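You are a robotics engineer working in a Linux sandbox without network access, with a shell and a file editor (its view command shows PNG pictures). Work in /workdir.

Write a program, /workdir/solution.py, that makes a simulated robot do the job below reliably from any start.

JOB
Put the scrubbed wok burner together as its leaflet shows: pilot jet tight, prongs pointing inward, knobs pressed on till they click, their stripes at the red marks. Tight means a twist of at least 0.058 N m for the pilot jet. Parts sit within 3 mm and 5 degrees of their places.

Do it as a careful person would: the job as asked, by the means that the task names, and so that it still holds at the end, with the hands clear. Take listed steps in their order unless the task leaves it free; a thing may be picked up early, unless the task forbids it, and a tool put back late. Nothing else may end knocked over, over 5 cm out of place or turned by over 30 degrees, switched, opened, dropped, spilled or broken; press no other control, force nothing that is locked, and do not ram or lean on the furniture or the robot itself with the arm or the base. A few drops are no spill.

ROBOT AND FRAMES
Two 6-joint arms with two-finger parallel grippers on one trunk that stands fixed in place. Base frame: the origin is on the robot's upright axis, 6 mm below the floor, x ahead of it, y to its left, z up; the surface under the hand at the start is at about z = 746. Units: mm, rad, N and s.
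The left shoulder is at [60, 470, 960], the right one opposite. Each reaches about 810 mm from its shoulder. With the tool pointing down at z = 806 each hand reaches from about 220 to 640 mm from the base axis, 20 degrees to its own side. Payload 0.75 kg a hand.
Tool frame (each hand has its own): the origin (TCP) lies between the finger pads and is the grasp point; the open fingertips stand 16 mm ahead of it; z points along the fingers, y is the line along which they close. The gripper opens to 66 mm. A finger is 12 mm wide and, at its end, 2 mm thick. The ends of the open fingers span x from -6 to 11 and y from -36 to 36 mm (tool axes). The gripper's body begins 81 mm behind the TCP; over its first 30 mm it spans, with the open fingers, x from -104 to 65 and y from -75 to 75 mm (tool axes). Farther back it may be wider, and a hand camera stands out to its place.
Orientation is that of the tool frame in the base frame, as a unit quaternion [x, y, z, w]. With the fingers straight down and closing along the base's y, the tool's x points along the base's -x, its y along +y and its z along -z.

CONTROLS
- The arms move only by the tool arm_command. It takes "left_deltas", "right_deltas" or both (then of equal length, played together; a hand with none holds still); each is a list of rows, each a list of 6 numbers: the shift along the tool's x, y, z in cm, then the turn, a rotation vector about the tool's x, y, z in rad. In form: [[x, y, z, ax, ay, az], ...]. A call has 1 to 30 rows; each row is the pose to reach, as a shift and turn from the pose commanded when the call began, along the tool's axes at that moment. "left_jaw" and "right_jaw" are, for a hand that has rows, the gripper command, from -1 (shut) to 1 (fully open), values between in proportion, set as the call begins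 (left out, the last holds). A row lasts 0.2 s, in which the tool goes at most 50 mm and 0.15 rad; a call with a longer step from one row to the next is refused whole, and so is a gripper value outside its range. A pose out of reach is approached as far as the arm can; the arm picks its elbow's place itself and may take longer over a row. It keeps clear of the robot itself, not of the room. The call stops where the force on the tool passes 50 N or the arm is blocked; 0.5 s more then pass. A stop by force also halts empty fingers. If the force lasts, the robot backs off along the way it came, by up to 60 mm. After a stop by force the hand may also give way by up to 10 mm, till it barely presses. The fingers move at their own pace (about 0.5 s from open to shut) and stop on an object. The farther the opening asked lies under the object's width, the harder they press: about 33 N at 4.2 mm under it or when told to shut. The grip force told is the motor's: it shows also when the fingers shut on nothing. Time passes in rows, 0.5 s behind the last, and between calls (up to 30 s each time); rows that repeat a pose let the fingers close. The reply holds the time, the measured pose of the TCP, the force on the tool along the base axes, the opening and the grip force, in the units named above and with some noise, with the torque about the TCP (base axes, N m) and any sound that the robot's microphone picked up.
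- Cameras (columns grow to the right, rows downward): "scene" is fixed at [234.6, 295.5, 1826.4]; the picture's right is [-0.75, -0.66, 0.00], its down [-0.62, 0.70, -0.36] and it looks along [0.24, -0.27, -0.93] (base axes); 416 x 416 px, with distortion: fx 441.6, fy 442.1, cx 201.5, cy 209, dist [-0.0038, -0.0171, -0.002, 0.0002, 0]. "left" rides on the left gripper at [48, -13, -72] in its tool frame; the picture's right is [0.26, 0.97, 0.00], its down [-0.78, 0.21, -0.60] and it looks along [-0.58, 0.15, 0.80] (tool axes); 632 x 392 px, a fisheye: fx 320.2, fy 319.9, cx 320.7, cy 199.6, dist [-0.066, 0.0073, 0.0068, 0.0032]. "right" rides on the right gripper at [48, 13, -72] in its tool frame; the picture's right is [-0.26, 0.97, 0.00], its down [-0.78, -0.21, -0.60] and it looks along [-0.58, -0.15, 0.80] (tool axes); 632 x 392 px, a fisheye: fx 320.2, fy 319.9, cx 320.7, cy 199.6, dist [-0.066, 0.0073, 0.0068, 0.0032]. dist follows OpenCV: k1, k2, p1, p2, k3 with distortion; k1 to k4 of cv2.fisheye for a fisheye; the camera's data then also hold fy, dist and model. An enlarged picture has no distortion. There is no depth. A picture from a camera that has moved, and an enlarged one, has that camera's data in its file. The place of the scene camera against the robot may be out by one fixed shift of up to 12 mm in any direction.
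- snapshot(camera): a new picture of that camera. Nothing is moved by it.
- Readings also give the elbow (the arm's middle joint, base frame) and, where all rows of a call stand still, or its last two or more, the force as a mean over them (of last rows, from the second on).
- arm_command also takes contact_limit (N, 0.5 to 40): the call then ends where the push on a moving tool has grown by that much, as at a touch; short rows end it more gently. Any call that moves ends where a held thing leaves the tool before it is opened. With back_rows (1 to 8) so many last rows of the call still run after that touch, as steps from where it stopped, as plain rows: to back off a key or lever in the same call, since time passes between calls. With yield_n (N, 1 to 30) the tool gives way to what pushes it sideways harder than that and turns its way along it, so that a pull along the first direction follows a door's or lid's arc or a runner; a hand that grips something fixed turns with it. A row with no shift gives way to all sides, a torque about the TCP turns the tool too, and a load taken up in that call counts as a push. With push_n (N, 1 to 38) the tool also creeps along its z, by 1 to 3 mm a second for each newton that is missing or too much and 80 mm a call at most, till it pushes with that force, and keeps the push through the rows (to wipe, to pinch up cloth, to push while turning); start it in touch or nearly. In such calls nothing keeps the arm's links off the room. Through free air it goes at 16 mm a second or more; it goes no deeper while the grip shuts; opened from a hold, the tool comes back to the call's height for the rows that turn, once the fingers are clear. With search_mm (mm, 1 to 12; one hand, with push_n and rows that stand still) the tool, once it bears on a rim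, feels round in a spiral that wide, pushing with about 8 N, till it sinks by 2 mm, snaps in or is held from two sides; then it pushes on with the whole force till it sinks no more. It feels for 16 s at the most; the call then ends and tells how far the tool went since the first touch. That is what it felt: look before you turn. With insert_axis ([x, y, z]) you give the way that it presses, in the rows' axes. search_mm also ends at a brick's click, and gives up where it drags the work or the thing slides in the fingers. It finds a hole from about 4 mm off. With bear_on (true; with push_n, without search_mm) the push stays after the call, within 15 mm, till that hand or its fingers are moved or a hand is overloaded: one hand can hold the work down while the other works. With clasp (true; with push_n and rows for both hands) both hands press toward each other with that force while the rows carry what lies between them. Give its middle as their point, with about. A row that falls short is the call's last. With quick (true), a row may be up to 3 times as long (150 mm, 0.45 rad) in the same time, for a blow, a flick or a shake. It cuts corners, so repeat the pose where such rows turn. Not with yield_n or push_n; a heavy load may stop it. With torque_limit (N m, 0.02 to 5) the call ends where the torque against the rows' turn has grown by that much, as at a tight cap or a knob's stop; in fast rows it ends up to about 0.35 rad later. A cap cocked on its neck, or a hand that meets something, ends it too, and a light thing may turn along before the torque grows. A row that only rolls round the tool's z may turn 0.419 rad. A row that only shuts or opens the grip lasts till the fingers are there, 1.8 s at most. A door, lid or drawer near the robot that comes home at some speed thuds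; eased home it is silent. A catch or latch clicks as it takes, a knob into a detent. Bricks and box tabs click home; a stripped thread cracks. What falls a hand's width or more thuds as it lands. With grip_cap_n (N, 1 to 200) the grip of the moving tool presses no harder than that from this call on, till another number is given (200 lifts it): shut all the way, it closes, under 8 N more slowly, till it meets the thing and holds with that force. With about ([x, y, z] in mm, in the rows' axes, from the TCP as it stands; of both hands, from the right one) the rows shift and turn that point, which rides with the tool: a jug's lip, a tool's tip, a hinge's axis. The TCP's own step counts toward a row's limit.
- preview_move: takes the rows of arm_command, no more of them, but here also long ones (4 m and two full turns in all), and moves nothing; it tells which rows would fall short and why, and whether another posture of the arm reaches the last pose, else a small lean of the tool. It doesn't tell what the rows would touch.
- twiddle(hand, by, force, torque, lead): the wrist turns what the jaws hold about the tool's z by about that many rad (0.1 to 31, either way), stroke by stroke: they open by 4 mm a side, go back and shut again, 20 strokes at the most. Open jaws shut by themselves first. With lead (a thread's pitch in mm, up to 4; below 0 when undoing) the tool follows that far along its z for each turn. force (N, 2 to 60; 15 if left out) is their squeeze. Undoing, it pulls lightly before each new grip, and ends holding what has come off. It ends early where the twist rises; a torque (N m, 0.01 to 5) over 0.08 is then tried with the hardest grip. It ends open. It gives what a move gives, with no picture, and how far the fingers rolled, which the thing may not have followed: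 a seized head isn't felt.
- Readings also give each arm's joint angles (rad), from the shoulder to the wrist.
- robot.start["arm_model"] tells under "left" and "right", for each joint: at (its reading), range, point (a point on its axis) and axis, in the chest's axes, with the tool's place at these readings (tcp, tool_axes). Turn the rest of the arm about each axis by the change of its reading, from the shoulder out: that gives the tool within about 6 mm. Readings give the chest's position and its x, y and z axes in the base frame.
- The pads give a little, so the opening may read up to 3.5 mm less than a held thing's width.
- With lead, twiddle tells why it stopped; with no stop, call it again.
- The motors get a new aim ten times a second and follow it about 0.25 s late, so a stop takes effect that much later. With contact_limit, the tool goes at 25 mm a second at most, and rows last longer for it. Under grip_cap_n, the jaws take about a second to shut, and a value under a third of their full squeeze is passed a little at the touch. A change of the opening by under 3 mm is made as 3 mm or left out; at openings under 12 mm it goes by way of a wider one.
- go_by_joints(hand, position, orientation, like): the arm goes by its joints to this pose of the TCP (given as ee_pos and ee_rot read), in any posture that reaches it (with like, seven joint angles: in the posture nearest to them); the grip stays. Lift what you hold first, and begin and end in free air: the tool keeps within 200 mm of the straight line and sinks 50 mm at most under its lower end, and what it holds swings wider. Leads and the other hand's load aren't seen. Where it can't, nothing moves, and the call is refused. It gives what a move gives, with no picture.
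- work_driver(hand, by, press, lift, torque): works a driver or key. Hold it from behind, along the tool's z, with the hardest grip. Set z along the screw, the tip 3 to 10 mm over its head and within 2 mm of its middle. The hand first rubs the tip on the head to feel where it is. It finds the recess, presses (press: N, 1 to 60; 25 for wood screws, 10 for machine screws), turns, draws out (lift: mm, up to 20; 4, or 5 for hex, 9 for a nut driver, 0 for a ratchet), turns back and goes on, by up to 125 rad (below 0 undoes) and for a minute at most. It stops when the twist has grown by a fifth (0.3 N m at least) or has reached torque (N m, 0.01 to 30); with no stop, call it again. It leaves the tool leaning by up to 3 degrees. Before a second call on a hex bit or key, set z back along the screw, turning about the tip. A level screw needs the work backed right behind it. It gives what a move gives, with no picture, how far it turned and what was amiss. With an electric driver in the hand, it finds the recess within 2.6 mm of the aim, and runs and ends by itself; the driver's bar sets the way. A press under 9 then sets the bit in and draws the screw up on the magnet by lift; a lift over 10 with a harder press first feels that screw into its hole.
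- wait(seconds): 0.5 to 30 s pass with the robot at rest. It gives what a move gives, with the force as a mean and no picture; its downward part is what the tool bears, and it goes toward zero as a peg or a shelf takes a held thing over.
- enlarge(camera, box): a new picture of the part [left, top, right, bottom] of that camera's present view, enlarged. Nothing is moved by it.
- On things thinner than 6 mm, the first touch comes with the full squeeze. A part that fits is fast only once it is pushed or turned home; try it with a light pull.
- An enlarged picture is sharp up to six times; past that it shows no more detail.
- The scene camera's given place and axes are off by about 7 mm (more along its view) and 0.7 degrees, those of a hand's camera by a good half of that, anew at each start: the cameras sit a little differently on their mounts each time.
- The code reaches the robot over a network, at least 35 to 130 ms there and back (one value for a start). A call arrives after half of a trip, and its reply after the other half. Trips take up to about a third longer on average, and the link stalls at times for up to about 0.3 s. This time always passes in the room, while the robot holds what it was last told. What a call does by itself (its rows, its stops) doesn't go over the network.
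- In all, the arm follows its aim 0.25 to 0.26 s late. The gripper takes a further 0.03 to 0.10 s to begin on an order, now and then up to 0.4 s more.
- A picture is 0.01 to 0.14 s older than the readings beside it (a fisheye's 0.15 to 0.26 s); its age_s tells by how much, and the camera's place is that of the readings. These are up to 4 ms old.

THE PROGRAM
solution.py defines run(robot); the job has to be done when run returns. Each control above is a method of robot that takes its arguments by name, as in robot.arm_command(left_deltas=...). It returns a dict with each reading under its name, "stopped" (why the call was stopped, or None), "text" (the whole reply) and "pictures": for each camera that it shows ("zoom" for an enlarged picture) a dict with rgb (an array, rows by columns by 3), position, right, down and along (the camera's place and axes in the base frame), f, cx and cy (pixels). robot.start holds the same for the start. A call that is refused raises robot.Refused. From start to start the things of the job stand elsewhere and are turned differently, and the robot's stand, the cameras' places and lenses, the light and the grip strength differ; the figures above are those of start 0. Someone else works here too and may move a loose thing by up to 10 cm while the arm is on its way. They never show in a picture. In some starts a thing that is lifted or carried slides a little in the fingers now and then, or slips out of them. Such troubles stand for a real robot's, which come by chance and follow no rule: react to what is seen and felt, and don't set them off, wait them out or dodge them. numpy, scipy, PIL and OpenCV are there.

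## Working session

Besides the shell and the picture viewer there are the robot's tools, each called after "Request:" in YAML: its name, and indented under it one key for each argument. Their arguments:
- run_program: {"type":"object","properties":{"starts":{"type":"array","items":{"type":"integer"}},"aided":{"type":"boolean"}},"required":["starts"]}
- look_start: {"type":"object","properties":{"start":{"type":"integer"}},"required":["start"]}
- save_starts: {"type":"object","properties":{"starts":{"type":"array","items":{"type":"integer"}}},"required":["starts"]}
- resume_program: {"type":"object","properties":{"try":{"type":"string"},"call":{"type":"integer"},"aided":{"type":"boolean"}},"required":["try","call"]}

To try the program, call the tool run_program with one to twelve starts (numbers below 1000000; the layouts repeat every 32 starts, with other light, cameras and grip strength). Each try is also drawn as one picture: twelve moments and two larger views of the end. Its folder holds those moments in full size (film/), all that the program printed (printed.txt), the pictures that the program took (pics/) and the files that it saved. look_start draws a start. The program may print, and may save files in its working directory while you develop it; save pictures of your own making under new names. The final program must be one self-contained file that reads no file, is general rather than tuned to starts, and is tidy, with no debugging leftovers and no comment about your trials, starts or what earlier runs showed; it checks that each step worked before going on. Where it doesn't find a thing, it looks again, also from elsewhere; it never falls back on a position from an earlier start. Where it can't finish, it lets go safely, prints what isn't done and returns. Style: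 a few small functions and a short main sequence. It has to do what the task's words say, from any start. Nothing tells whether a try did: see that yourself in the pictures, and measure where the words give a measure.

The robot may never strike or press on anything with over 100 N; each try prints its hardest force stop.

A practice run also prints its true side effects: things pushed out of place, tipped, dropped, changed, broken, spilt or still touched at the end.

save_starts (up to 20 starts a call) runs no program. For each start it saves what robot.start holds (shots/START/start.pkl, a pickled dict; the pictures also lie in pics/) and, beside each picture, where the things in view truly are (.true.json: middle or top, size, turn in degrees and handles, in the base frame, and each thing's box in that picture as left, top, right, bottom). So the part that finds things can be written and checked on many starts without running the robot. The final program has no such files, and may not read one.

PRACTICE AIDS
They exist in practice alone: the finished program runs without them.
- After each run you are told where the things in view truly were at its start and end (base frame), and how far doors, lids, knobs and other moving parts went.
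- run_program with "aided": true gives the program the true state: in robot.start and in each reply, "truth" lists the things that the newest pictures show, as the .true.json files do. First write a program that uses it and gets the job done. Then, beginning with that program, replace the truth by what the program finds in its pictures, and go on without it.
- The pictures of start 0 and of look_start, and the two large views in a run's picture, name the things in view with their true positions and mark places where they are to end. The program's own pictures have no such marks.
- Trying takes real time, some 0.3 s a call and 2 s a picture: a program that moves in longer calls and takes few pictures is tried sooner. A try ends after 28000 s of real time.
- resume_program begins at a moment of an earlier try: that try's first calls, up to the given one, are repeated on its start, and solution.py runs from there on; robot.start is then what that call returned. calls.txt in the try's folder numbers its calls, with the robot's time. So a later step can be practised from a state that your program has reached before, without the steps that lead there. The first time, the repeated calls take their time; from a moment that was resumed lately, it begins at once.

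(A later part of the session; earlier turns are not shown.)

```bash
cd /workdir; cat src/4kin.py src/5arm.py src/6see.py
```

```text
# ---------------------------------------------------------------- the arms' geometry

UPPER_ARM, FOREARM, HAND, CROOK = 305.85, 300., 199.75, .196
LOWEST, HIGHEST = np.array([-2, -.9, .26, -2.95, .2, -2.95]), np.array([2, 1.2 + CROOK, 2.3, 2.95, 2.12, 2.95])


def forward(q):
    """The tool's pose, seen from the shoulder, for the joint angles q."""
    a, b, c, d, e, f = np.moveaxis(np.asarray(q), -1, 0)
    return (turn("z", a) @ turn("y", b) @ shift(z=UPPER_ARM) @ turn("y", c) @ shift(z=FOREARM)
            @ turn("z", d) @ turn("y", e) @ turn("z", f) @ shift(z=HAND))


def backward(T, bend=.2):
    """The joint angles for tool poses seen from the shoulder; where they are out of reach the elbow keeps the least bend."""
    w = T[..., :3, 3] - HAND * T[..., :3, 2]
    waist = np.arctan2(w[..., 1], w[..., 0])
    elbow = np.arccos(np.clip(((w * w).sum(-1) - UPPER_ARM ** 2 - FOREARM ** 2) / (2 * UPPER_ARM * FOREARM), -1, np.cos(bend)))
    shoulder = np.arctan2(norm(w[..., :2], axis=-1), w[..., 2]) - np.arctan2(FOREARM * np.sin(elbow), UPPER_ARM + FOREARM * np.cos(elbow))
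    M = turn("y", -shoulder - elbow) @ turn("z", -waist) @ T
    return np.stack([waist, shoulder, elbow, np.arctan2(M[..., 1, 2], M[..., 0, 2]), np.arccos(np.clip(M[..., 2, 2], -1, 1)),
                     np.arctan2(M[..., 2, 1], -M[..., 2, 0])], -1)


def sweep(a, b):
    """The length (mm) of an even move between two postures, at its fastest; a radian of the tool's turn counts as 320."""
    T = forward(np.linspace(a, b, 9))
    steps = 8 * twist_of(inv(T[:-1]) @ T[1:]).reshape(8, 2, 3)
    return max((norm(steps, axis=2) * [1, 320]).max(), 200 * abs(b - a).max())


def moment(q, weight=0):
    """The moment (N m) about the shoulder of the arm and of a weight (N) in its hand."""
    b, c = q[..., 1], q[..., 2]
    return (15.8 * UPPER_ARM * np.sin(b) + 7.5 * FOREARM * np.sin(b + c) + (4 + weight) * norm(forward(q)[..., :2, 3], axis=-1)) / 1000


def overloaded(q, weight, limit=10.7):
    """Whether a weight is held so far out that the shoulder can still lower it, but no longer raise it."""
    return moment(q, weight) > limit


def strain(q):
    """How awkward postures are: infinite past the joints' limits, and growing toward them."""
    slack = np.minimum(q - LOWEST, HIGHEST - q)
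    cost = (np.maximum(1 - slack / [.1, .12, .4, .2, .2, .2], 0) ** 2) @ [1, 3, 6, 2, 2, 2] + 6 * np.maximum(.8 - q[..., 4], 0) ** 2
    return np.where(slack.min(-1) > 0, cost, np.inf)


# ---------------------------------------------------------------- cameras and arms

class Mishap(Exception):
    """A step did not go as planned."""


class Camera:
    def __init__(self, robot, name, hands):
        self.robot, self.name, self.hands = robot, name, hands
        self.lens = Picture(robot.start["pictures"][name])
        self.mount = self.lens.given

    def pose(self):
        return ORIGIN

    def eye(self):
        return self.pose() @ self.mount

    def picture(self, reply):
        return Picture(next(iter(reply["pictures"].values())), self.eye(), [m for hand in self.hands for m in hand.shapes()])

    def snapshot(self):
        return self.picture(self.robot.snapshot(camera=self.name))

    def zoom(self, point, radius):
        """An enlarged picture of a ball about a point."""
        self.lens.pose, size = self.eye(), self.lens.size
        half = np.clip(self.lens.focus[0] * radius / norm(point - self.eye()[:3, 3]), size[0] / 12, size[1] / 2 - 1)
        centre = np.clip(self.lens.project(point), half, size - half)
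        return self.picture(self.robot.enlarge(camera=self.name, box=[int(v) for v in (*(centre - half), *(centre + half))]))

    def look(self, point):
        return self.zoom(point, 105) if norm(point - self.eye()[:3, 3]) > 165 else self.snapshot()


class Arm(Camera):
    """An arm with its camera. Its joints stick, so each is aimed past its goal by the play that friction leaves it."""
    STIFFNESS = np.array([240, 240, 270, 60, 115, 40]) * 1000
    ERRORS = np.array([.03, .015, .015, .04, .03, .05, 25, 25, 15, .6, .6, 1, .007, .007, .005])
    PAD = np.array([3.6, 0, 12])

    def __init__(self, robot, name, hands):
        super().__init__(robot, name, hands)
        self.side = 1 if name == "left" else -1
        self.shoulder = self.base = shift(60, 470 * self.side, 960)
        self.errors, self.sightings, self.held, self.latest, self.clicks, self.stops = np.zeros(15), [], None, None, 0, 0
        self.note(robot.start)
        self.mount = self.bracket = inv(self.pose()) @ self.lens.given
        self.aim, self.way = self.angles, np.zeros(6)

    def note(self, reply):
        self.reply, self.opening = reply, reply[self.name + "_opening"]
        reading = shift(*reply[self.name + "_ee_pos"])
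        reading[:3, :3] = Rotation.from_quat(reply[self.name + "_ee_rot"]).as_matrix()
        angles = backward(inv(self.shoulder) @ reading, 0)
        if self.held:
            self.held.pose = self.pose(angles) @ inv(self.pose()) @ self.held.pose
        self.angles = angles
        self.support = reply.get(self.name + "_mean force", reply[self.name + "_wrist_force"])[2]
        self.clicks += any(sound in str(reply.get("heard")) for sound in ("snap", "click"))

    @property
    def load(self):
        return self.held.kind.weight if self.held else 0

    def pose(self, q=None, errors=None):
        errors = self.errors if errors is None else errors
        return shift(*errors[6:9]) @ self.base @ forward((self.angles if q is None else q) + errors[:6])

    def solve(self, T):
        return backward(inv(shift(*self.errors[6:9]) @ self.base) @ T) - self.errors[:6]

    def inward(self, T):
        """The level way from a pose to the shoulder."""
        return (self.base - T)[:2, 3] + self.errors[6:8]

    def raised(self, q, height):
        """A posture with the tool higher: by the elbow as far as the shoulder is overloaded, and else by the shoulder."""
        stretch = np.clip(height / FOREARM, 0, max(q[2] - .2, 0)) * overloaded(q, self.load)
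        q, before = q + stretch * np.array([0, 0, -1, 0, np.cos(q[3]), 0]), forward(q)[2, 3]
        return q - max(before + height - forward(q)[2, 3], 0) / norm(forward(q)[:2, 3]) * np.eye(6)[1]

    def shapes(self):
        return [(shape, self.pose()) for shape in (fingertips(round(self.opening)), knuckles(round(self.opening)), PALM)]

    def bulk(self, q):
        """Points on the hand and around the forearm."""
        forearm = self.base @ turn("z", q[0]) @ turn("y", q[1]) @ shift(z=UPPER_ARM) @ turn("y", q[2])
        return np.r_[apply(self.pose(q), hand_cloud(40)[::7]), apply(forearm, lathe([(45, z) for z in range(0, 331, 55)], 6)).reshape(-1, 3)]

    def calibrate(self, angles, eye, pivot, spread):
        """Refits the errors of the joints' zeros, the shoulder's place and the camera's mount, given where the camera was seen."""
        self.sightings.append((angles, shift(*-pivot), inv(eye) @ shift(*pivot), inv(np.linalg.cholesky(spread + blur(.4, .002)))))
        q, before, after, weights = map(np.array, zip(*self.sightings))

        def mount(errors):
            return about(self.PAD, motion(errors[9:])) @ self.bracket

        def misfit(errors):
            off = weights @ twist_of(before @ self.pose(q, errors) @ mount(errors) @ after)[..., None]
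            return np.r_[off.ravel(), errors / self.ERRORS]
        self.errors = least_squares(misfit, self.errors, loss="soft_l1", x_scale=self.ERRORS).x
        self.mount = mount(self.errors)

    def jacobian(self, q, point):
        """How a point of the tool shifts, and the tool turns, with each joint."""
        now, moved = self.pose(q) @ shift(*point), self.pose(q + 1e-5 * np.eye(6)) @ shift(*point)
        return np.c_[moved[:, :3, 3] - now[:3, 3], twist_of(moved @ inv(now))[:, 3:]].T / 1e-5

    def lead(self, q):
        """How far the joints must be aimed past a posture, for their friction and the weight of the arm and its load."""
        play = np.array([2.2, 1.75 * moment(q), 7, 3.2, 3.5, 1.7])
        return (self.way * play - [0, play[1] + 7, 9, 0, 0, 0]) / 1000 + self.load * self.jacobian(q, self.PAD)[2] / self.STIFFNESS

    def send(self, aims, opening=None, **options):
        """Plays one row for each set of joint aims."""
        if opening is not None:
            options[self.name + "_jaw"] = float(np.clip(opening / 33 - 1, -1, 1))
        for first in range(0, len(aims), 30):
            chunk = np.array(aims[first:first + 30])
            rows = twist_of(inv(forward(self.aim)) @ forward(chunk)) * np.repeat([.1, 1], 3)
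            try:
                self.note(self.robot.arm_command(**{self.name + "_deltas": rows.tolist()}, **options))
            except self.robot.Refused as refusal:
                raise Mishap(f"the {self.name} arm refuses to move") from refusal
            self.aim = chunk[-1]
            if self.reply["stopped"] or "out of reach" in self.reply["text"]:
                self.stops += bool(self.reply["stopped"]) and "left the tool" not in self.reply["stopped"]
                self.relax()
                raise Mishap(f"the {self.name} arm was stopped")

    def relax(self):
        """Makes the arm aim at where it is."""
        self.aim, self.way = self.angles, np.zeros(6)
        with suppress(self.robot.Refused):
            self.jump(self.angles + self.lead(self.angles))

    def jaws(self, opening, force=200):
        self.send([self.aim] * 3, opening, grip_cap_n=force)

    def jump(self, q):
        """Goes to joint angles by the robot's own means, which also tells what it is then aiming at."""
        T = self.shoulder @ forward(q)
        like = np.insert((q + [0, -CROOK, CROOK, 0, 0, 0]) * np.where([1, 0, 0, 1, 0, 1], -self.side, 1), 2, 0)
        self.note(self.robot.go_by_joints(hand=self.name, position=T[:3, 3].tolist(), like=like.tolist(),
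                                          orientation=Rotation.from_matrix(T[:3, :3]).as_quat().tolist()))
        self.aim, self.way = q, np.zeros(6)

    def follow(self, *corners, pace=30, opening=None, rest=1, trim=0):
        """Moves through sets of joint angles, by about pace mm a row; a loaded shoulder is raised no faster than it can follow."""
        last, aims = self.angles, [self.aim]
        for q in corners:
            self.way = np.where(abs(q - last) > 4e-4, np.sign(q - last), self.way)
            last, aim, rows = q, q + trim + self.lead(q), 2
            while rows > 1:
                climb = (aims[-1] - aim)[1] / max(.012 * (11 - moment(aims[-1], self.load)), .008) * (self.load > 1)
                rows = int(max(sweep(aims[-1], aim) / pace, climb)) + 1
                aims.append(aims[-1] + (aim - aims[-1]) / rows)
        self.send(aims[1:] + aims[-1:] * rest, opening)

    def nudge(self, *corners, rest=0):
        """Moves on by a little, keeping whatever lies between the joints and their aims."""
        self.follow(*corners, rest=rest, trim=self.aim - self.angles - self.lead(self.angles))

    def reach(self, T, opening=None):
        """Moves to a pose nearby, or as close as the length of the arm and the strength of its shoulder allow."""
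        q = self.solve(T)
        stretch = max(self.angles[1] - q[1], 0) if overloaded(self.angles, self.load) else 0
        q += min(stretch, (q[2] - .2) / 2) * np.array([0, 1, -2, 0, 1, 0])
        if abs(q - self.angles).max() > 1.5 or (q < LOWEST - .08).any() or (q > HIGHEST + [0, .02, 0, .08, .06, .08]).any():
            raise Mishap("out of reach")
        self.follow(q, pace=20, opening=opening)

    def heave(self, T):
        """Moves to a pose and pulls upward a little with the shoulder; aimed much higher than it can follow, it would only jam."""
        self.follow(q := self.solve(T), q - .04 * np.eye(6)[1], pace=18)

    def lower(self, goal, point=PAD, within=1.2, push=3.5):
        """Lowers a point of the tool onto its goal; tells whether it met something on the way.

        The waist and the wrist, which stick least, keep it within so many mm of the plumb line; with None it gives way sideways."""
        weights, reluctance = np.array([1, 1, 0, 25, 25, 25]), np.diag([150, 1e5, 1e5, 15, 15, 8])
        for _ in range(50):
            off = np.r_[apply(goal, point) - apply(self.pose(), point), twist_of(goal @ inv(self.pose()))[3:]]
            height, astray = -off[2], max(norm(off[:2]) - within, 0) if within else 0
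            if height < .8 and not astray:
                break
            J = self.jacobian(self.angles, point)
            A = J * weights[:, None] * bool(within)
            steer = np.linalg.solve(A.T @ A + reluctance ** 2, A.T @ (off * weights))
            step = min(height - 4 * astray, height / 3 + 1.5, 10 if within or height > 40 else 3) + J[2] @ steer
            self.nudge(self.solve(shift(z=-max(step, 0)) @ self.pose()) + steer)
            if self.support > self.idle + push:
                return True
        return False

    def feel(self, floor, point, push):
        """Lowers a point of the tool to a height while rocking at the waist; tells whether it got there.

        Where it lands on a rim the yielding arm rubs it outward, so that it scans a patch of some mm for the hole."""
        for _ in range(10):
            self.nudge(*[self.solve(shift(z=-.7 * k) @ self.pose()) + [swing * .002, 0, 0, 0, 0, 0] for k, swing in enumerate((1, -1, 1, -1, 0), 1)])
            if apply(self.pose(), point)[2] < floor or self.support > self.idle + push:
                break
        return apply(self.pose(), point)[2] < floor

    def press(self, point, force):
        """Presses a point of the tool straight down with so many newtons."""
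        self.send([self.angles + self.trail - force * self.jacobian(self.angles, point)[2] / self.STIFFNESS] * 2)

    def tare(self):
        """Sets shoulder and elbow going downward and notes the force that the free hand then feels, and how it trails its aim."""
        q = self.solve(shift(z=-1) @ self.pose())
        q[1:3] = np.maximum(q, self.angles + .0005)[1:3]
        self.nudge(q, rest=1)
        self.idle, self.trail, self.trend = self.support, self.aim - self.angles, self.way

    def alight(self, goal, **options):
        """Lowers the hand to a pose, or onto what it meets before."""
        self.tare()
        self.lower(goal, **options)
        self.ease()

    def drag(self, way):
        """Slides what the fingers grip sideways; returns how far they went."""
        before = self.pose()
        self.follow(self.solve(shift(*way) @ before), pace=6)
        self.nudge(self.solve(shift(*way) @ before))
        return (self.pose() - before)[:2, 3]

    def ease(self):
        """Stops pressing."""
        self.send([self.angles + self.trail + (self.aim - self.angles - self.trail) * k for k in (.66, .33, 0)])
        self.way = self.trend


# ---------------------------------------------------------------- finding things

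def lock(pictures, things, others, sigma, reaches):
    """Corrects the pose of a camera's pictures by things whose places are known; returns the score."""
    M, score, _ = fit(pictures, things, others, sigma=sigma, reaches=reaches)
    for picture in pictures:
        picture.pose = inv(M) @ picture.pose
    return score


def lock_roughly(picture, yaws, reach):
    """Finds the burner in a picture whose pose is only roughly known; returns the score."""
    start, things, tries = picture.pose, [(BODY, ORIGIN), *SURROUNDINGS[:2]], []
    for yaw in yaws:
        picture.pose = turn("z", yaw * DEG) @ start
        (right, down), _ = Outline(picture, things[:2], SURROUNDINGS[1:], 150).slide(reach, 2)
        picture.pose = picture.pose @ motion(np.array([0, 0, 0, down, -right, 0]) / picture.focus[0])
        lock([picture], things, SURROUNDINGS[2:], (20, 20, 20, .08, .08, .1), (16, 12, 8, 5))
        tries.append((lock([picture], things[:1], SURROUNDINGS, (5, .02), (5, 3)), picture.pose))
    score, picture.pose = max(tries, key=lambda t: t[0])
    return score


def spots(pictures, kind, known):
    """Rays from a camera to the patches of its pictures that look most like a kind of part, the best first."""
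    (tone, inner, outer, height), eye = kind.spot, pictures[0].pose[:3, 3]
    x, y = np.meshgrid(np.arange(-420, 280, 2), np.arange(-600, 376, 2), indexing="ij")
    points, match = np.stack([x, y, np.full(x.shape, BOARD_TOP + height)], 2), np.zeros(x.shape)
    r = norm(np.mgrid[-outer - 10:outer + 11:2, -outer - 10:outer + 11:2], axis=0)
    on, around = (r >= inner) & (r <= outer), (r > inner - 10) & (r < outer + 10) & ((r < inner - 2) | (r > outer + 2))
    for picture in pictures:
        pixels = picture.project(points)
        contrast = cv2.filter2D(cv2.remap(picture.tone(tone), pixels.astype("f4"), None, cv2.INTER_LINEAR), -1,
                                on / on.sum() - around / around.sum())
        match = np.maximum(match, contrast * picture.holds(pixels, 15))
    peaks = (match == cv2.dilate(match, np.ones((19, 19)))) & (match > .1) & ((x < 160) | (abs(y) > 230))
    rays = unit(points[peaks] + [0, 0, min(kind.shape.middle[2] - height, 0)] - eye)
    rank = match[peaks] * np.where(np.isinf(cast(eye, rays, SURROUNDINGS[:1])[0]), 1, .6)
    rays = rays[np.argsort(-rank)]
    return rays[np.isinf(cast(eye, rays, known)[0]) & np.isinf(pictures[0].free(rays))]


def hides(picture, thing):
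    """Whether a thing hides the edges that the burner's body has behind it, as it must if it is really there."""
    outline, eye = Outline(picture, [(BODY, ORIGIN)], SURROUNDINGS, 2000), picture.pose[:3, 3]
    behind = np.isfinite(cast(eye, unit(outline.points - eye), [thing])[0])
    return behind.sum() < 20 or outline.peaks(outline.points, 1)[1][behind, 0].mean() < .5


def attitudes(kind, tilts):
    """Turns of a part that cover all ways to lie at these tilts."""
    rolls = spins(1) if kind.round else spins(12)
    return [yaw @ turn("y", tilt * DEG) @ roll for tilt in tilts for yaw in spins(1 + int(15 * np.sqrt(np.sin(tilt * DEG)))) for roll in rolls]


def evidence(picture, thing, others):
    """The length of a thing's edges that a picture shows, less what would be seen by chance."""
    outline = Outline(picture, [thing], others, 5000)
    return outline.weight @ (outline.peaks(outline.points, 2)[1][:, 0] - .35) if len(outline.points) else 0


def search(picture, kind, ray, terrain, others, fallen):
    """The score, pose and evidence of a part that lies, any way up, about where a ray meets the ground.

    A good fit in a usual attitude settles the matter; but a crown that may have fallen looks much the same upside down."""
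    eye, shape, reach, found = picture.pose[:3, 3], kind.shape, 26 if kind is PRONG else 13, []
    rare = [tilt for tilt in range(0, 181 if kind.weight < 3 else 31, 30) if tilt not in kind.tilts]
    for tilts in ([180] * (fallen and kind is CROWN), kind.tilts, rare):
        tries = []
        for R in attitudes(kind, tilts):
            T = terrain.landing(shape, R, eye, ray)
            scale, outline = norm(apply(T, shape.middle) - eye) / picture.focus[0], Outline(picture, [(shape, T)], others, 60)
            if len(outline.points) > 8:
                pixels, score = outline.slide(int(reach / scale), max(1, round(reach / 16 / scale)))
                tries.append((score, shift(*picture.pose[:3, :2] @ pixels * scale) @ T))
        for keep, reaches in ((8, (12, 7)), (3, (5, 3))):
            best, tries = sorted(tries, key=lambda t: -t[0])[:keep], []
            for _, T in best:
                T = terrain.landing(shape, T, eye, unit(apply(T, shape.middle) - eye))
                M, score, _ = fit([picture], [(shape, T)], others, sigma=(3, 3, .7, .15, .15, .15), reaches=reaches, count=200)
                tries.append((score, M @ T))
        found += [(score, T, evidence(picture, (shape, T), others) * (.8 if tilts is rare else 1))
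                  for score, T in tries if hides(picture, (shape, T))]
        best = max(found, key=lambda t: t[2], default=(0, None, 0))
        if best[0] > .66 and tilts is kind.tilts:
            break
    return best


def track(picture, shape, T, spread, others, doubt):
    """The score, pose and spread of a thing in a picture, given a rough pose and the spread of that.

    doubt is the spread of the picture's own pose. A thing that shows far from where it was expected is taken to have moved."""
    middle, eye, wide = apply(T, shape.middle), picture.pose[:3, 3], spread + blur(1, .06)
    scale, sigma, tries = norm(middle - eye) / picture.focus[0], np.sqrt(np.diag(wide)), []
    reach = int(np.clip((2 * sigma[:3].max() + shape.radius * np.median(sigma[3:])) / scale, 6, 40))
    for k, start in enumerate([*np.zeros((2, 6)), *np.eye(6)[3:], *-np.eye(6)[3:]]):
        guess = about(middle, motion(1.3 * wide @ (start / sigma))) @ T
        outline = Outline(picture, [(shape, guess)], others, 100)
        if len(outline.points) > 8:
            if k:
                guess = shift(*picture.pose[:3, :2] @ outline.slide(reach, 2)[0] * scale) @ guess
            guess = fit([picture], [(shape, guess)], others, sigma=wide, reaches=(min(reach, 20), min(reach, 10), 6) if k else (8, 5), count=200)[0] @ guess
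            off = twist_of(about(-middle, guess @ inv(T)))
            tries.append((evidence(picture, (shape, guess), others) - off @ np.linalg.solve(wide, off), guess))
    if not tries:
        return np.nan, T, spread
    guess, loose = max(tries, key=lambda t: t[0])[1], blur(3, .1)
    M, score, cov = fit([picture], [(shape, guess)], others, sigma=loose, reaches=(4, 3))
    seen, ray, off = inv(cov) - inv(loose), np.r_[.01 * (middle - eye), 0, 0, 0], twist_of(about(-middle, M @ guess @ inv(T)))
    seen = np.linalg.solve(4 * np.eye(6) + seen @ (doubt + np.outer(ray, ray)), seen)
    surprise = off @ np.linalg.solve(np.eye(6) + seen @ spread, seen) @ off
    spread = inv(seen + inv(spread) / max(surprise / 4, 1))
    return score, about(middle, motion(spread @ seen @ off)) @ T, spread
```

```bash
cd /workdir; cat src/7plan.py src/8bench.py
```

```text
# ---------------------------------------------------------------- planning

class Terrain:
    """The heights of all that stands on the table, on a grid."""
    CELL, CORNER, CELLS = 2, np.array([-500, -700]), np.array([450, 700])

    def __init__(self, things, stand, board):
        grid = np.stack(np.meshgrid(*[c + self.CELL * np.arange(n) for c, n in zip(self.CORNER, self.CELLS)], 0, indexing="ij"), -1)[:, :, 0]
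        x, y, _ = np.moveaxis(apply(inv(board), grid), 2, 0)
        leaflet, cloth = (x > 160) & (abs(y) < 240), (y > 380) & (abs(x + 30) < 140)
        areas = [(abs(grid + [25, 0, 0]) <= [134, 110, 0]).all(2), (abs(x + 10) <= 170) & (abs(y) <= 370), leaflet, cloth, apply(inv(stand), grid)[..., 0] < 195]
        self.exact = np.select(areas, [0, BOARD_TOP, 4 * (x - 170), np.minimum(.6 * (y - 445), 100), stand[2, 3] + 850], TABLE_TOP)
        for shape, T in [(BODY, ORIGIN), (BOARD, board), *things]:
            points = apply(T, shape.cloud(1.7))
            np.maximum.at(self.exact, self.cells(points), points[:, 2])
        self.near, self.wide = [cv2.dilate(self.exact, cv2.getStructuringElement(cv2.MORPH_ELLIPSE, (n, n))) for n in (3, 11)]
        self.firm = cv2.erode(np.where(leaflet | cloth, TABLE_TOP, self.exact), np.ones((5, 5)))

    def cells(self, points):
        index = np.clip(np.rint((points[..., :2] - self.CORNER) / self.CELL), 0, self.CELLS - 1).astype(int)
        return index[..., 0], index[..., 1]

    def gap(self, poses, points, heights):
        """How far the points, carried to each of the poses, stay above the heights."""
        p = points @ np.swapaxes(poses[..., :3, :3], -1, -2) + poses[..., None, :3, 3]
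        return (p[..., 2] - heights[self.cells(p)]).min(-1)

    def landing(self, shape, R, eye, ray):
        """The pose of a shape, turned by R, that has come down along a ray with its middle until it rests."""
        centred, height = shift(*-apply(R, shape.middle)) @ R, BOARD_TOP + 20
        for _ in range(3):
            height -= self.gap(shift(*eye + ray * (height - eye[2]) / ray[2]) @ centred, shape.cloud(5), self.firm)
        return shift(*eye + ray * (height - eye[2]) / ray[2]) @ centred

    def crowding(self, poses, opening):
        """How closely tool poses pass the things around them: infinite where they would touch."""
        tips, rest = fingertips(opening).cloud(5), np.r_[knuckles(opening).cloud(12), PALM.cloud(16)]
        clear = (self.gap(poses, tips, self.exact) > 0) & (self.gap(poses, rest, self.near) > 4)
        wide = np.minimum(self.gap(poses, tips, self.wide), self.gap(poses, rest, self.wide) - 14)
        return np.where(clear, np.clip(-wide / 5, 0, 2) + np.clip(-3 * self.gap(poses, tips, self.near), 0, 15), np.inf)

    def headroom(self, T, points, margin):
        """How far a pose has to rise for the points that it carries to pass over everything."""
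        return max(0., margin - self.gap(T, points, self.wide))


def options(arms, kind, pose, terrain, seating=0, choice=None):
    """For each arm and grip, the cost of holding a part in a pose, and the tool's pose in the part's frame.

    A ring that is let go over its seat may lean; with a seating of 1, as far as to touch down with its edge."""
    choice, leans = choice or kind.grips, np.unique(np.linspace(-1, 1, 5) * seating * kind.drop / kind.shape.radius)
    leaning = np.array([[motion(np.r_[0, 0, 0, lean * g["pose"][:3, 1]]) @ g["pose"] for g in choice] for lean in leans])
    holds, costs, best = np.concatenate(kind.alike[:, None, None] @ leaning), [], []
    tools = pose @ holds
    slant = np.arccos(np.clip(-tools[..., 2, 2], -1, 1))
    for arm in arms:
        cost = np.maximum(strain(q := arm.solve(tools)), strain(arm.solve(shift(z=35) @ tools)))
        cost += 3 * slant ** 2 - tools[..., 2, 0] + 4 * np.resize(abs(leans), (len(holds), 1)) + [g["penalty"] / 2 for g in choice]
        if kind is GUARD and not seating:
            cost += 8 * np.maximum(moment(q, kind.weight) - 10.2, 0)
        cost[slant > 72 * DEG] = np.inf
        for k, grip in enumerate(choice):
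            cost[np.argsort(cost[:, k])[14 * len(leans):], k] = np.inf
            left = np.isfinite(cost[:, k])
            if left.any():
                cost[left, k] += terrain.crowding(tools[left, k], min(grip["width"] + 4, 66) if seating else grip["opening"])
        costs.append(cost.min(0))
        best.append(holds[cost.argmin(0), np.arange(len(choice))])
    return np.concatenate(costs), np.concatenate(best)


def free_places(radius, terrain):
    """Patches of the table in front of the burner on which nothing lies."""
    clear = lathe([(r, 1) for r in np.arange(0, radius + 5, 10)]).reshape(-1, 3)
    return [T for y in range(-240, 161, 80) if terrain.gap(T := shift(-190 - max(radius, 70), y, TABLE_TOP), clear, terrain.wide) > 0]


def stands(part, terrain):
    """Ways to set a part down for a new grip: the pose to let go in, and the pose in which it then rests."""
    kind, lying = part.kind, part.pose[2, 2] < .7
    if kind is PRONG and not lying:
        return [(T @ R, T @ R) for T in SOCKETS for R in spins(2) if terrain.gap(T, np.array([[0, 0, 20]]), terrain.near) > 0]
    turns = [(R, R) for R in spins(1 if kind.round else 8) if kind is not PRONG]
    if kind is KNOB:
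        turns += [(R @ turn("x", lean * DEG), R) for R in spins(8) for lean in (35, -35)]
    if lying:
        turns += [(R, R) for R in spins(8) @ (turn("y", np.pi / 2) if kind.round else shift(*-part.pose[:3, 3]) @ part.pose)]
    return [tuple(T @ shift(z=-apply(R, kind.shape.cloud(5))[:, 2].min()) @ R for R in pair)
            for T in free_places(kind.shape.radius, terrain) for pair in turns]


def about_seat(bench, part):
    """The terrain that the fingers must clear at a part's seat; the one inside the burner ring may brush the crown."""
    return bench.terrain(part, *[p for p in bench.parts if part.kind is RING and p.kind in (INNER, CROWN)])


class Move:
    """One arm's taking a part and setting it down at a goal.

    A prong is set down bowed a little, since one let go leaning backward rocks over and stays on its toe."""
    DETOUR, BOW = 3, 1.5 * DEG

    def __init__(self, arms, part, place, rest, taking, giving, later):
        k = np.argmin(taking[0] + giving[0])
        self.arm, self.other = arms if k < len(part.kind.grips) else arms[::-1]
        self.part, self.grip, self.cost, self.last = part, part.kind.grips[k % len(part.kind.grips)], taking[0][k] + giving[0][k] + later, not later
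        self.hold, self.place, self.rest = taking[1][k], place, rest
        self.goal = place @ turn("y", self.BOW * (part.kind is PRONG)) @ giving[1][k] @ inv(self.hold)

    def adapt(self, bench):
        """Turns the goal of a round part to suit the way it really sits in the hand."""
        (cost,), (hold,) = options([self.arm], self.part.kind, self.place, about_seat(bench, self.part), 1.1, [dict(self.grip, pose=self.hold)])
        if np.isfinite(cost):
            self.goal = self.place @ hold @ inv(self.hold)
        elif self.arm.solve(self.over(0))[2] < LOWEST[2]:
            raise Mishap(f"the {self.part.kind.name} sits askew in the hand")

    def foot(self):
        """Where the middle of the part's foot is in the tool's frame."""
        return inv(self.hold)[:3, 3]

    def over(self, height, inward=0, aside=0):
        """The tool's pose with the part over its goal, and off it toward the shoulder or to the side."""
        x, y = unit(self.arm.inward(self.goal))
        return shift(inward * x - aside * y, inward * y + aside * x, height) @ self.goal @ self.hold


def cheapest(moves):
    return min((move for move in moves if move and np.isfinite(move.cost)), key=lambda move: move.cost, default=None)


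def plan(bench, part, seat):
    """The first move of the best way to bring a part to its seat, by way of up to two stands."""
    arms, kind, terrain = bench.arms, part.kind, bench.terrain(part)
    taking, seating = options(arms, kind, part.pose, terrain), options(arms, kind, shift(z=kind.drop) @ seat, about_seat(bench, part), .6)
    moves, detour = [Move(arms, part, seat, seat, taking, seating, 0)], Move.DETOUR * (2 if kind is PRONG else 1)
    if moves[0].cost > taking[0].min() + seating[0].min() + detour:
        places = stands(part, terrain)
        giving = [options(arms, kind, put, terrain) for put, _ in places]
        retaking = np.array([g[0] if np.allclose(put, rest) else options(arms, kind, rest, terrain)[0] + 3 for g, (put, rest) in zip(giving, places)])
        if places:
            later = (retaking + seating[0]).min(1) + detour
            later = np.minimum(later, ((retaking[:, None] + np.array([g[0] for g in giving])).min(2) + later).min(1) + detour)
            moves += [Move(arms, part, *place, taking, g, cost) for place, g, cost in zip(places, giving, later)]
    return cheapest(moves)


def make_way(bench, part):
    """The move that takes the nearest loose neighbour of a part off to a stand."""
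    loose = [p for p in bench.parts if p is not part and p.seat is None and p.pose is not None]
    other = min(loose, key=lambda p: norm(p.middle() - part.middle()) - p.kind.shape.radius, default=part)
    arms, kind, terrain = bench.arms, other.kind, bench.terrain(other)
    taking = options(arms, kind, other.pose, terrain)
    return cheapest(Move(arms, other, put, rest, taking, options(arms, kind, put, terrain), 1) for put, rest in stands(other, terrain)
                    if norm(other.middle() - part.middle()) < 120 < norm(put[:3, 3] - part.middle()))


def strokes(bench, part, seat):
    """The arm, and its tool's poses, that give the pilot jet a quarter turn most easily."""
    terrain, found = bench.terrain(part), []
    for arm, grip in product(bench.arms, grips((0, 0, 21), "y", 5, 14, 30, (0, 55))):
        tools = seat @ spins(24)[::-1] @ grip["pose"]
        cost = strain(q := arm.solve(tools)) + terrain.crowding(tools, 30) + 3 * np.arccos(-tools[0, 2, 2]) ** 2
        cost[abs(q - np.roll(q, 1, 0)).max(1) > 1] = np.inf
        found += [(np.roll(cost, -k)[:7].max(), arm, np.roll(tools, -k, 0)[:7]) for k in range(24)]
    return min(found, key=lambda f: f[0])[1:]


def pulls(bench):
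    """How each arm should draw the burner toward itself, so that the far sockets come within easy reach; 35 mm in all at most."""
    ways = np.array([[arm.inward(far) for far in SOCKETS[:2]] for arm in bench.arms])
    loose, toward = np.concatenate([apply(T, shape.cloud(5)) for shape, T in bench.things()]), unit(ways.sum(1))
    vacant = [all(norm((T - far)[:3, 3]) > 10 for _, T in bench.things()) for far in SOCKETS[:2]]

    def room(slide):
        return (abs(loose[loose[:, 2] < -5, :2] - slide + [24, 0]) - [134, 110]).max(1).min(initial=30)

    def cost(lengths):
        slide = lengths @ toward
        barred = norm(slide - bench.board[:2, 3]) > 35 or room(slide) < room(0)
        excess = np.maximum(norm(ways - slide, axis=2) - [[720, 735], [735, 720]], 0).min(0)
        return excess ** 2 @ vacant + (1e6 if barred else 200) * np.count_nonzero(lengths)
    return np.diag(min(product((0, 12, 19, 26, 33), repeat=2), key=cost)) @ toward


# ---------------------------------------------------------------- the workplace

SLIDING = blur((8, 8, .01), (1e-5, 1e-5, .06))


class Part:
    def __init__(self, kind, pose=None):
        self.kind, self.pose, self.spread = kind, pose, blur(1, .02)
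        self.seat, self.fast, self.fallen = None, kind not in (JET, KNOB), False

    def middle(self):
        return apply(self.pose, self.kind.shape.middle)


def viewpoint(arm, point, swing, tilt, roll, distance):
    """A tool pose from which the camera sees a point between the fingertips, or the nearest that the arm reaches."""
    away = -unit(arm.inward(shift(*point)))
    R = turn("z", np.arctan2(away[1], away[0]) + swing * DEG) @ turn("y", np.pi - tilt * DEG) @ turn("z", roll * DEG)
    T = shift(*point) @ R @ shift(*-arm.mount[:3, 3] - distance * unit(arm.PAD - arm.mount[:3, 3]))
    while arm.solve(T)[2] < .55 and arm.inward(T) @ away < -300:
        T = shift(*-10 * away) @ T
    return T


class Bench:
    """The robot's arms and cameras, and what is known of the parts."""
    LOOKOUTS = np.array([(-60, -280, -40), (-200, -40, -40), (-30, 260, -40), (40, 0, -20)])

    def __init__(self, robot):
        self.arms = []
        self.arms += [Arm(robot, name, self.arms) for name in ("left", "right")]
        self.scene, self.stand, self.board = Camera(robot, "scene", self.arms), ORIGIN, ORIGIN
        self.parts = [Part(PRONG, T) for T in HOLDERS] + [Part(kind) for kind in (GUARD, FLAME, RING, KNOB, KNOB, CROWN, INNER, JET)]

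    def things(self, *without):
        return [(p.kind.shape, p.pose) for p in self.parts if p not in without and p.pose is not None]

    def terrain(self, *without):
        return Terrain(self.things(*without), self.stand, self.board)

    def backdrop(self, *without):
        return [(BODY, ORIGIN), (CASING, ORIGIN), (BOARD, self.board), (TABLE, self.board), *self.things(*without)]

    def find_burner(self):
        self.scene.mount = shift(-580, -10, -800) @ self.scene.lens.given
        picture = self.scene.zoom(np.zeros(3), 420)
        lock_roughly(picture, range(-16, 17, 4), 110)
        self.scene.mount = picture.pose
        pictures = [self.scene.zoom(DECK, 160), *[self.scene.zoom(p, 240) for p in self.LOOKOUTS[[0, 2]]]]
        if lock(pictures, [(BODY, ORIGIN), (BOARD, ORIGIN)], SURROUNDINGS[::2], (10, .03), (8, 5, 3)) < .3:
            raise Mishap("the burner is not to be seen")
        self.scene.mount = pictures[0].pose
        leaning = self.scene.mount @ inv(self.scene.lens.given)
        self.stand = turn("z", twist_of(leaning)[5]) @ shift(*-inv(leaning)[:3, 3])
        self.restand(ORIGIN)

    def find(self, part, camera, views, least=.5):
        """Searches some pictures of a camera for a part; tells whether it was found."""
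        kind, terrain, part.pose, best = part.kind, self.terrain(part), None, 0
        for rank, ray in enumerate(spots(views, kind, self.things(part))[:6]):
            T = terrain.landing(kind.shape, turn("y", kind.tilts[0] * DEG), camera.eye()[:3, 3], ray)
            picture = camera.zoom(apply(T, kind.shape.middle), 2.5 * kind.shape.radius)
            score, T, length = search(picture, kind, ray, terrain, self.backdrop(part), part.fallen)
            if score > least and length * .85 ** rank > best:
                part.pose, part.spread, best = T, blur((4, 4, 2), .1), length * .85 ** rank
                if score > .62:
                    break
        return part.pose is not None

    def survey(self, thorough):
        """Finds every part whose place is not known: with the scene camera, and else with the hands' cameras."""
        for arm in self.arms:
            self.park(arm, 1.2)
        self.keep_up(self.scene.zoom(DECK, 220), self.backdrop())
        views = [self.scene.zoom(point, 300) for point in self.LOOKOUTS]
        self.follow_board(views)
        lost = [part for part in self.parts if part.pose is None and not self.find(part, self.scene, views)]
        for point, arm in zip(self.LOOKOUTS, [self.arms[k] for k in (1, 1, 0, 0)]):
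            if lost and thorough:
                self.travel(arm, viewpoint(arm, point, 0, 0, 0, 350))
                views = [arm.snapshot()]
                lost = [part for part in lost if not self.find(part, arm, views)]
                self.park(arm)

    def calibrate(self, arm):
        """Finds how an arm's camera sits, by its fingers, and how its joints' readings err, by views of the burner."""
        views = []
        for swing, tilt, roll in ((0, 15, 0), (40, 10, 0), (-30, 20, 60), (-25, 35, 110), (0, 25, -70)):
            q = arm.solve(viewpoint(arm, DECK, swing * arm.side, tilt, roll * arm.side, 270))
            arm.follow(np.clip(q, LOWEST, HIGHEST), pace=45, rest=2)
            views.append((arm.angles, arm.snapshot(), arm.zoom(DECK, 160)))
        pictures = [picture for view in views for picture in view[1:]]
        for picture in pictures:
            picture.pose, picture.masks = arm.mount, [(knuckles(66), inv(arm.mount))]
        M, score, _ = fit(pictures, [(fingertips(66), ORIGIN)], (), arm.mount[:3, 3], (4, .005), (40, 30, 20, 10, 5, 3))
        arm.mount = arm.bracket = inv(M) @ arm.mount
        for angles, whole, close in views:
            whole.pose = arm.pose(angles) @ arm.mount
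            whole.masks = close.masks = [(shape, inv(arm.mount)) for shape, _ in arm.shapes()]
            lock_roughly(whole, (0,) if len(arm.sightings) > 2 else range(-8, 9, 4), 16 if len(arm.sightings) > 2 else 70)
            close.pose = whole.pose
            if lock([whole, close], [(BODY, ORIGIN)], self.backdrop()[1:], (5, .02), (5, 3)) > .5:
                arm.calibrate(angles, whole.pose, DECK, blur(.2, .002))
        if score < .4 or len(arm.sightings) < 3:
            raise Mishap(f"the {arm.name} arm cannot be calibrated")

    def view(self, arm, part):
        """A picture of a part and the spread of the picture's pose, which is corrected by the burner where that shows."""
        picture, middle, doubt = arm.look(part.middle()), part.middle(), blur(.7, .004)
        if norm(middle[:2]) < 160 and middle[2] > 0:
            masks, picture.masks = picture.masks, [*picture.masks, (part.kind.shape, inv(picture.pose) @ part.pose)]
            self.keep_up(picture, things := self.backdrop(part))
            M, score, cov = fit([picture], things[:2], things[2:], middle, blur((1.5, 1.5, 1), .005), (6, 4, 3))
            picture.masks = masks
            if score > .45:
                picture.pose, doubt = inv(M) @ picture.pose, cov
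        return picture, doubt

    def keep_up(self, picture, things, least=2.3):
        """Follows the burner where a picture shows that it has slid on its board."""
        for reaches in ((20, 12, 8, 5), (50, 35, 24, 16, 10, 5)):
            M, score, _ = fit([picture], things[:2], things[2:], np.zeros(3), SLIDING, reaches, 300)
            if score > .5:
                if norm(twist_of(M) * [1, 1, 0, 0, 0, 100]) > least:
                    picture.pose = inv(M) @ picture.pose
                    self.restand(inv(M))
                return

    def follow_board(self, views):
        """Follows the board, with the parts on it, where some pictures show that it has slid on the table."""
        M, score, _ = fit(views, [(BOARD, self.board)], [t for t in self.backdrop() if t[0] is not BOARD], np.zeros(3), SLIDING, (24, 16, 10, 5, 3))
        if score > .4 and norm(twist_of(M) * [1, 1, 0, 0, 0, 300]) > 4:
            self.board = M @ self.board
            for part in self.parts:
                if part.pose is not None and BOARD_TOP < part.middle()[2] < 0:
                    part.pose, part.spread = M @ part.pose, part.spread + blur((3, 3, .1), .01)

    def restand(self, M):
        """Moves the robot, and all else that is not on the burner, against the burner."""
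        self.stand, self.board, self.scene.mount = M @ self.stand, M @ self.board, M @ self.scene.mount
        for arm in self.arms:
            arm.base = self.stand @ arm.shoulder
        for part in self.parts:
            if part.pose is not None and (part.middle()[2] < 0 or any(arm.held is part for arm in self.arms)):
                part.pose = M @ part.pose

    def observe(self, arm, part, seat=None):
        """Updates a part's pose from a picture of an arm's camera; returns the score, NaN where the part is hidden.

        A part near the given seat is taken to be in it where that explains the picture about as well."""
        (picture, doubt), shape, others = self.view(arm, part), part.kind.shape, self.backdrop(part)
        score, T, spread = track(picture, shape, part.pose, part.spread, others, doubt + blur(.15, .004))
        if seat is not None and norm((T - seat)[:3, 3]) < 15:
            play, reaches = (.05, (12, 7, 4, 3)) if part.kind is PRONG else (1e-4, (7, 4, 3))
            M, close, _ = fit([picture], [(shape, seat)], others, seat[:3, 3], (.5, .5, .01, play, play, .03), reaches)
            if close > .4 and evidence(picture, (shape, M @ seat), others) > .82 * evidence(picture, (shape, T), others):
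                score, T = max(score, close), M @ seat
        if score > .35:
            part.pose, part.spread = T, spread
        arm.latest = picture
        return score

    def triangulate(self, part, guess):
        """Refines a part's pose, or another guess at it, by the latest pictures of both hands together."""
        pictures, shape, others = [arm.latest for arm in self.arms], part.kind.shape, self.backdrop(part)
        fits = [(T, *fit(pictures, [(shape, T)], others, sigma=(3, .1), reaches=(20, 12, 8, 5, 3, 3))) for T in (part.pose, guess)]
        T, M, score, _ = max(fits, key=lambda found: found[2])
        if score > .45:
            part.pose = M @ T

    def facets(self, arm, part):
        """How the six edges of the pilot jet stand, as a complex number whose angle goes round once in a sixth of a turn."""
        picture, _ = self.view(arm, part)
        T = fit([picture], [(JET.shape, part.pose)], self.backdrop(part), sigma=(.7, .7, 1.5, .01, .01, .01), reaches=(6, 4, 3))[0] @ part.pose
        x, y, _ = apply(inv(T), picture.pose[:3, 3])
        a = np.arctan2(y, x) + np.arange(-46, 47, 2) * DEG
        shade = picture.at(picture.project(apply(T, [np.c_[7.6 * np.cos(a), 7.6 * np.sin(a), 0 * a + z] for z in range(14, 28)])))
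        return np.gradient(shade[..., 0].mean(0)) ** 2 @ np.exp(6j * a)

    def travel(self, arm, goal, opening=None):
        """Swings an arm to a pose, just high enough to pass over everything."""
        points, terrain, other = hand_cloud(66), self.terrain(arm.held), self.other(arm)
        if arm.held:
            points = np.r_[hand_cloud(arm.opening), apply(inv(arm.pose()) @ arm.held.pose, arm.held.kind.shape.cloud(8))]
        ends, heights = np.array([arm.angles, np.clip(arm.solve(goal), LOWEST - .06, HIGHEST + .02)]), np.maximum(terrain.wide, -10)
        for level in range(10, 300, 10):
            a, b = [arm.raised(q, level - z) for q, z in zip(ends, terrain.gap(arm.pose(ends), points, 0 * heights))]
            if terrain.gap(arm.pose(np.linspace(a, b, 40)), points, heights).min() > 18:
                break
        if cdist(np.concatenate([arm.bulk(q) for q in (*np.linspace(a, b, 12)[1:], ends[1])]), other.bulk(other.angles)).min() < 50 and not other.held:
            self.park(other)
        arm.follow(a, b, pace=26 if arm.held else 45, rest=0)
        arm.follow(ends[1], pace=22, opening=opening)

    def other(self, arm):
        return self.arms[arm is self.arms[0]]

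    def park(self, arm, swing=.1):
        q = np.array([arm.side * swing, -.35, 2.05, 0, 1.44, 0])
        if abs(arm.angles - q).max() > .1:
            self.travel(arm, arm.pose(q), opening=66)

    def watch(self, arm, part, staying=True):
        """Takes an arm's camera to where it sees a part well, across the line of most doubt; tells whether there is such a place."""
        other, terrain, point, views = self.other(arm), self.terrain(), part.middle(), []
        doubt, here = part.spread[:3, :3] / np.trace(part.spread[:3, :3]), arm.pose()
        rival = np.concatenate([other.bulk(other.angles) - [0, 0, z] for z in (0, 40)])
        poses = [viewpoint(arm, point, swing, tilt, 0, distance + part.kind.shape.radius / 2)
                 for swing, tilt, distance in product((-50, -25, 0, 25, 50), (0, 15, 30), (200, 260, 330))]
        for T in [here] * staying + poses:
            q, eye = arm.solve(T), T @ arm.mount
            if terrain.gap(T, hand_cloud(66), terrain.wide) > 20 and (not other.held or cdist(rival, arm.bulk(q)).min() > 65):
                arm.lens.pose = eye
                arm.lens.masks = [(s, inv(eye) @ P) for s, P in other.shapes()] + [(s, inv(arm.mount)) for s, _ in arm.shapes()]
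                ray, far = unit(point - eye[:3, 3]), norm(point - eye[:3, 3])
                shown = Outline(arm.lens, [(part.kind.shape, part.pose)], self.backdrop(part)).weight.sum() * far
                views.append((strain(q) / 3 + max(far, 200) / 250 + 2 * ray @ doubt @ ray - 3 * np.log(shown + 1) - .4 * (T is here), T))
        best = min(views, key=lambda view: view[0], default=(0, here))[1]
        if best is not here:
            self.travel(arm, best, opening=66)
        return bool(views)
```

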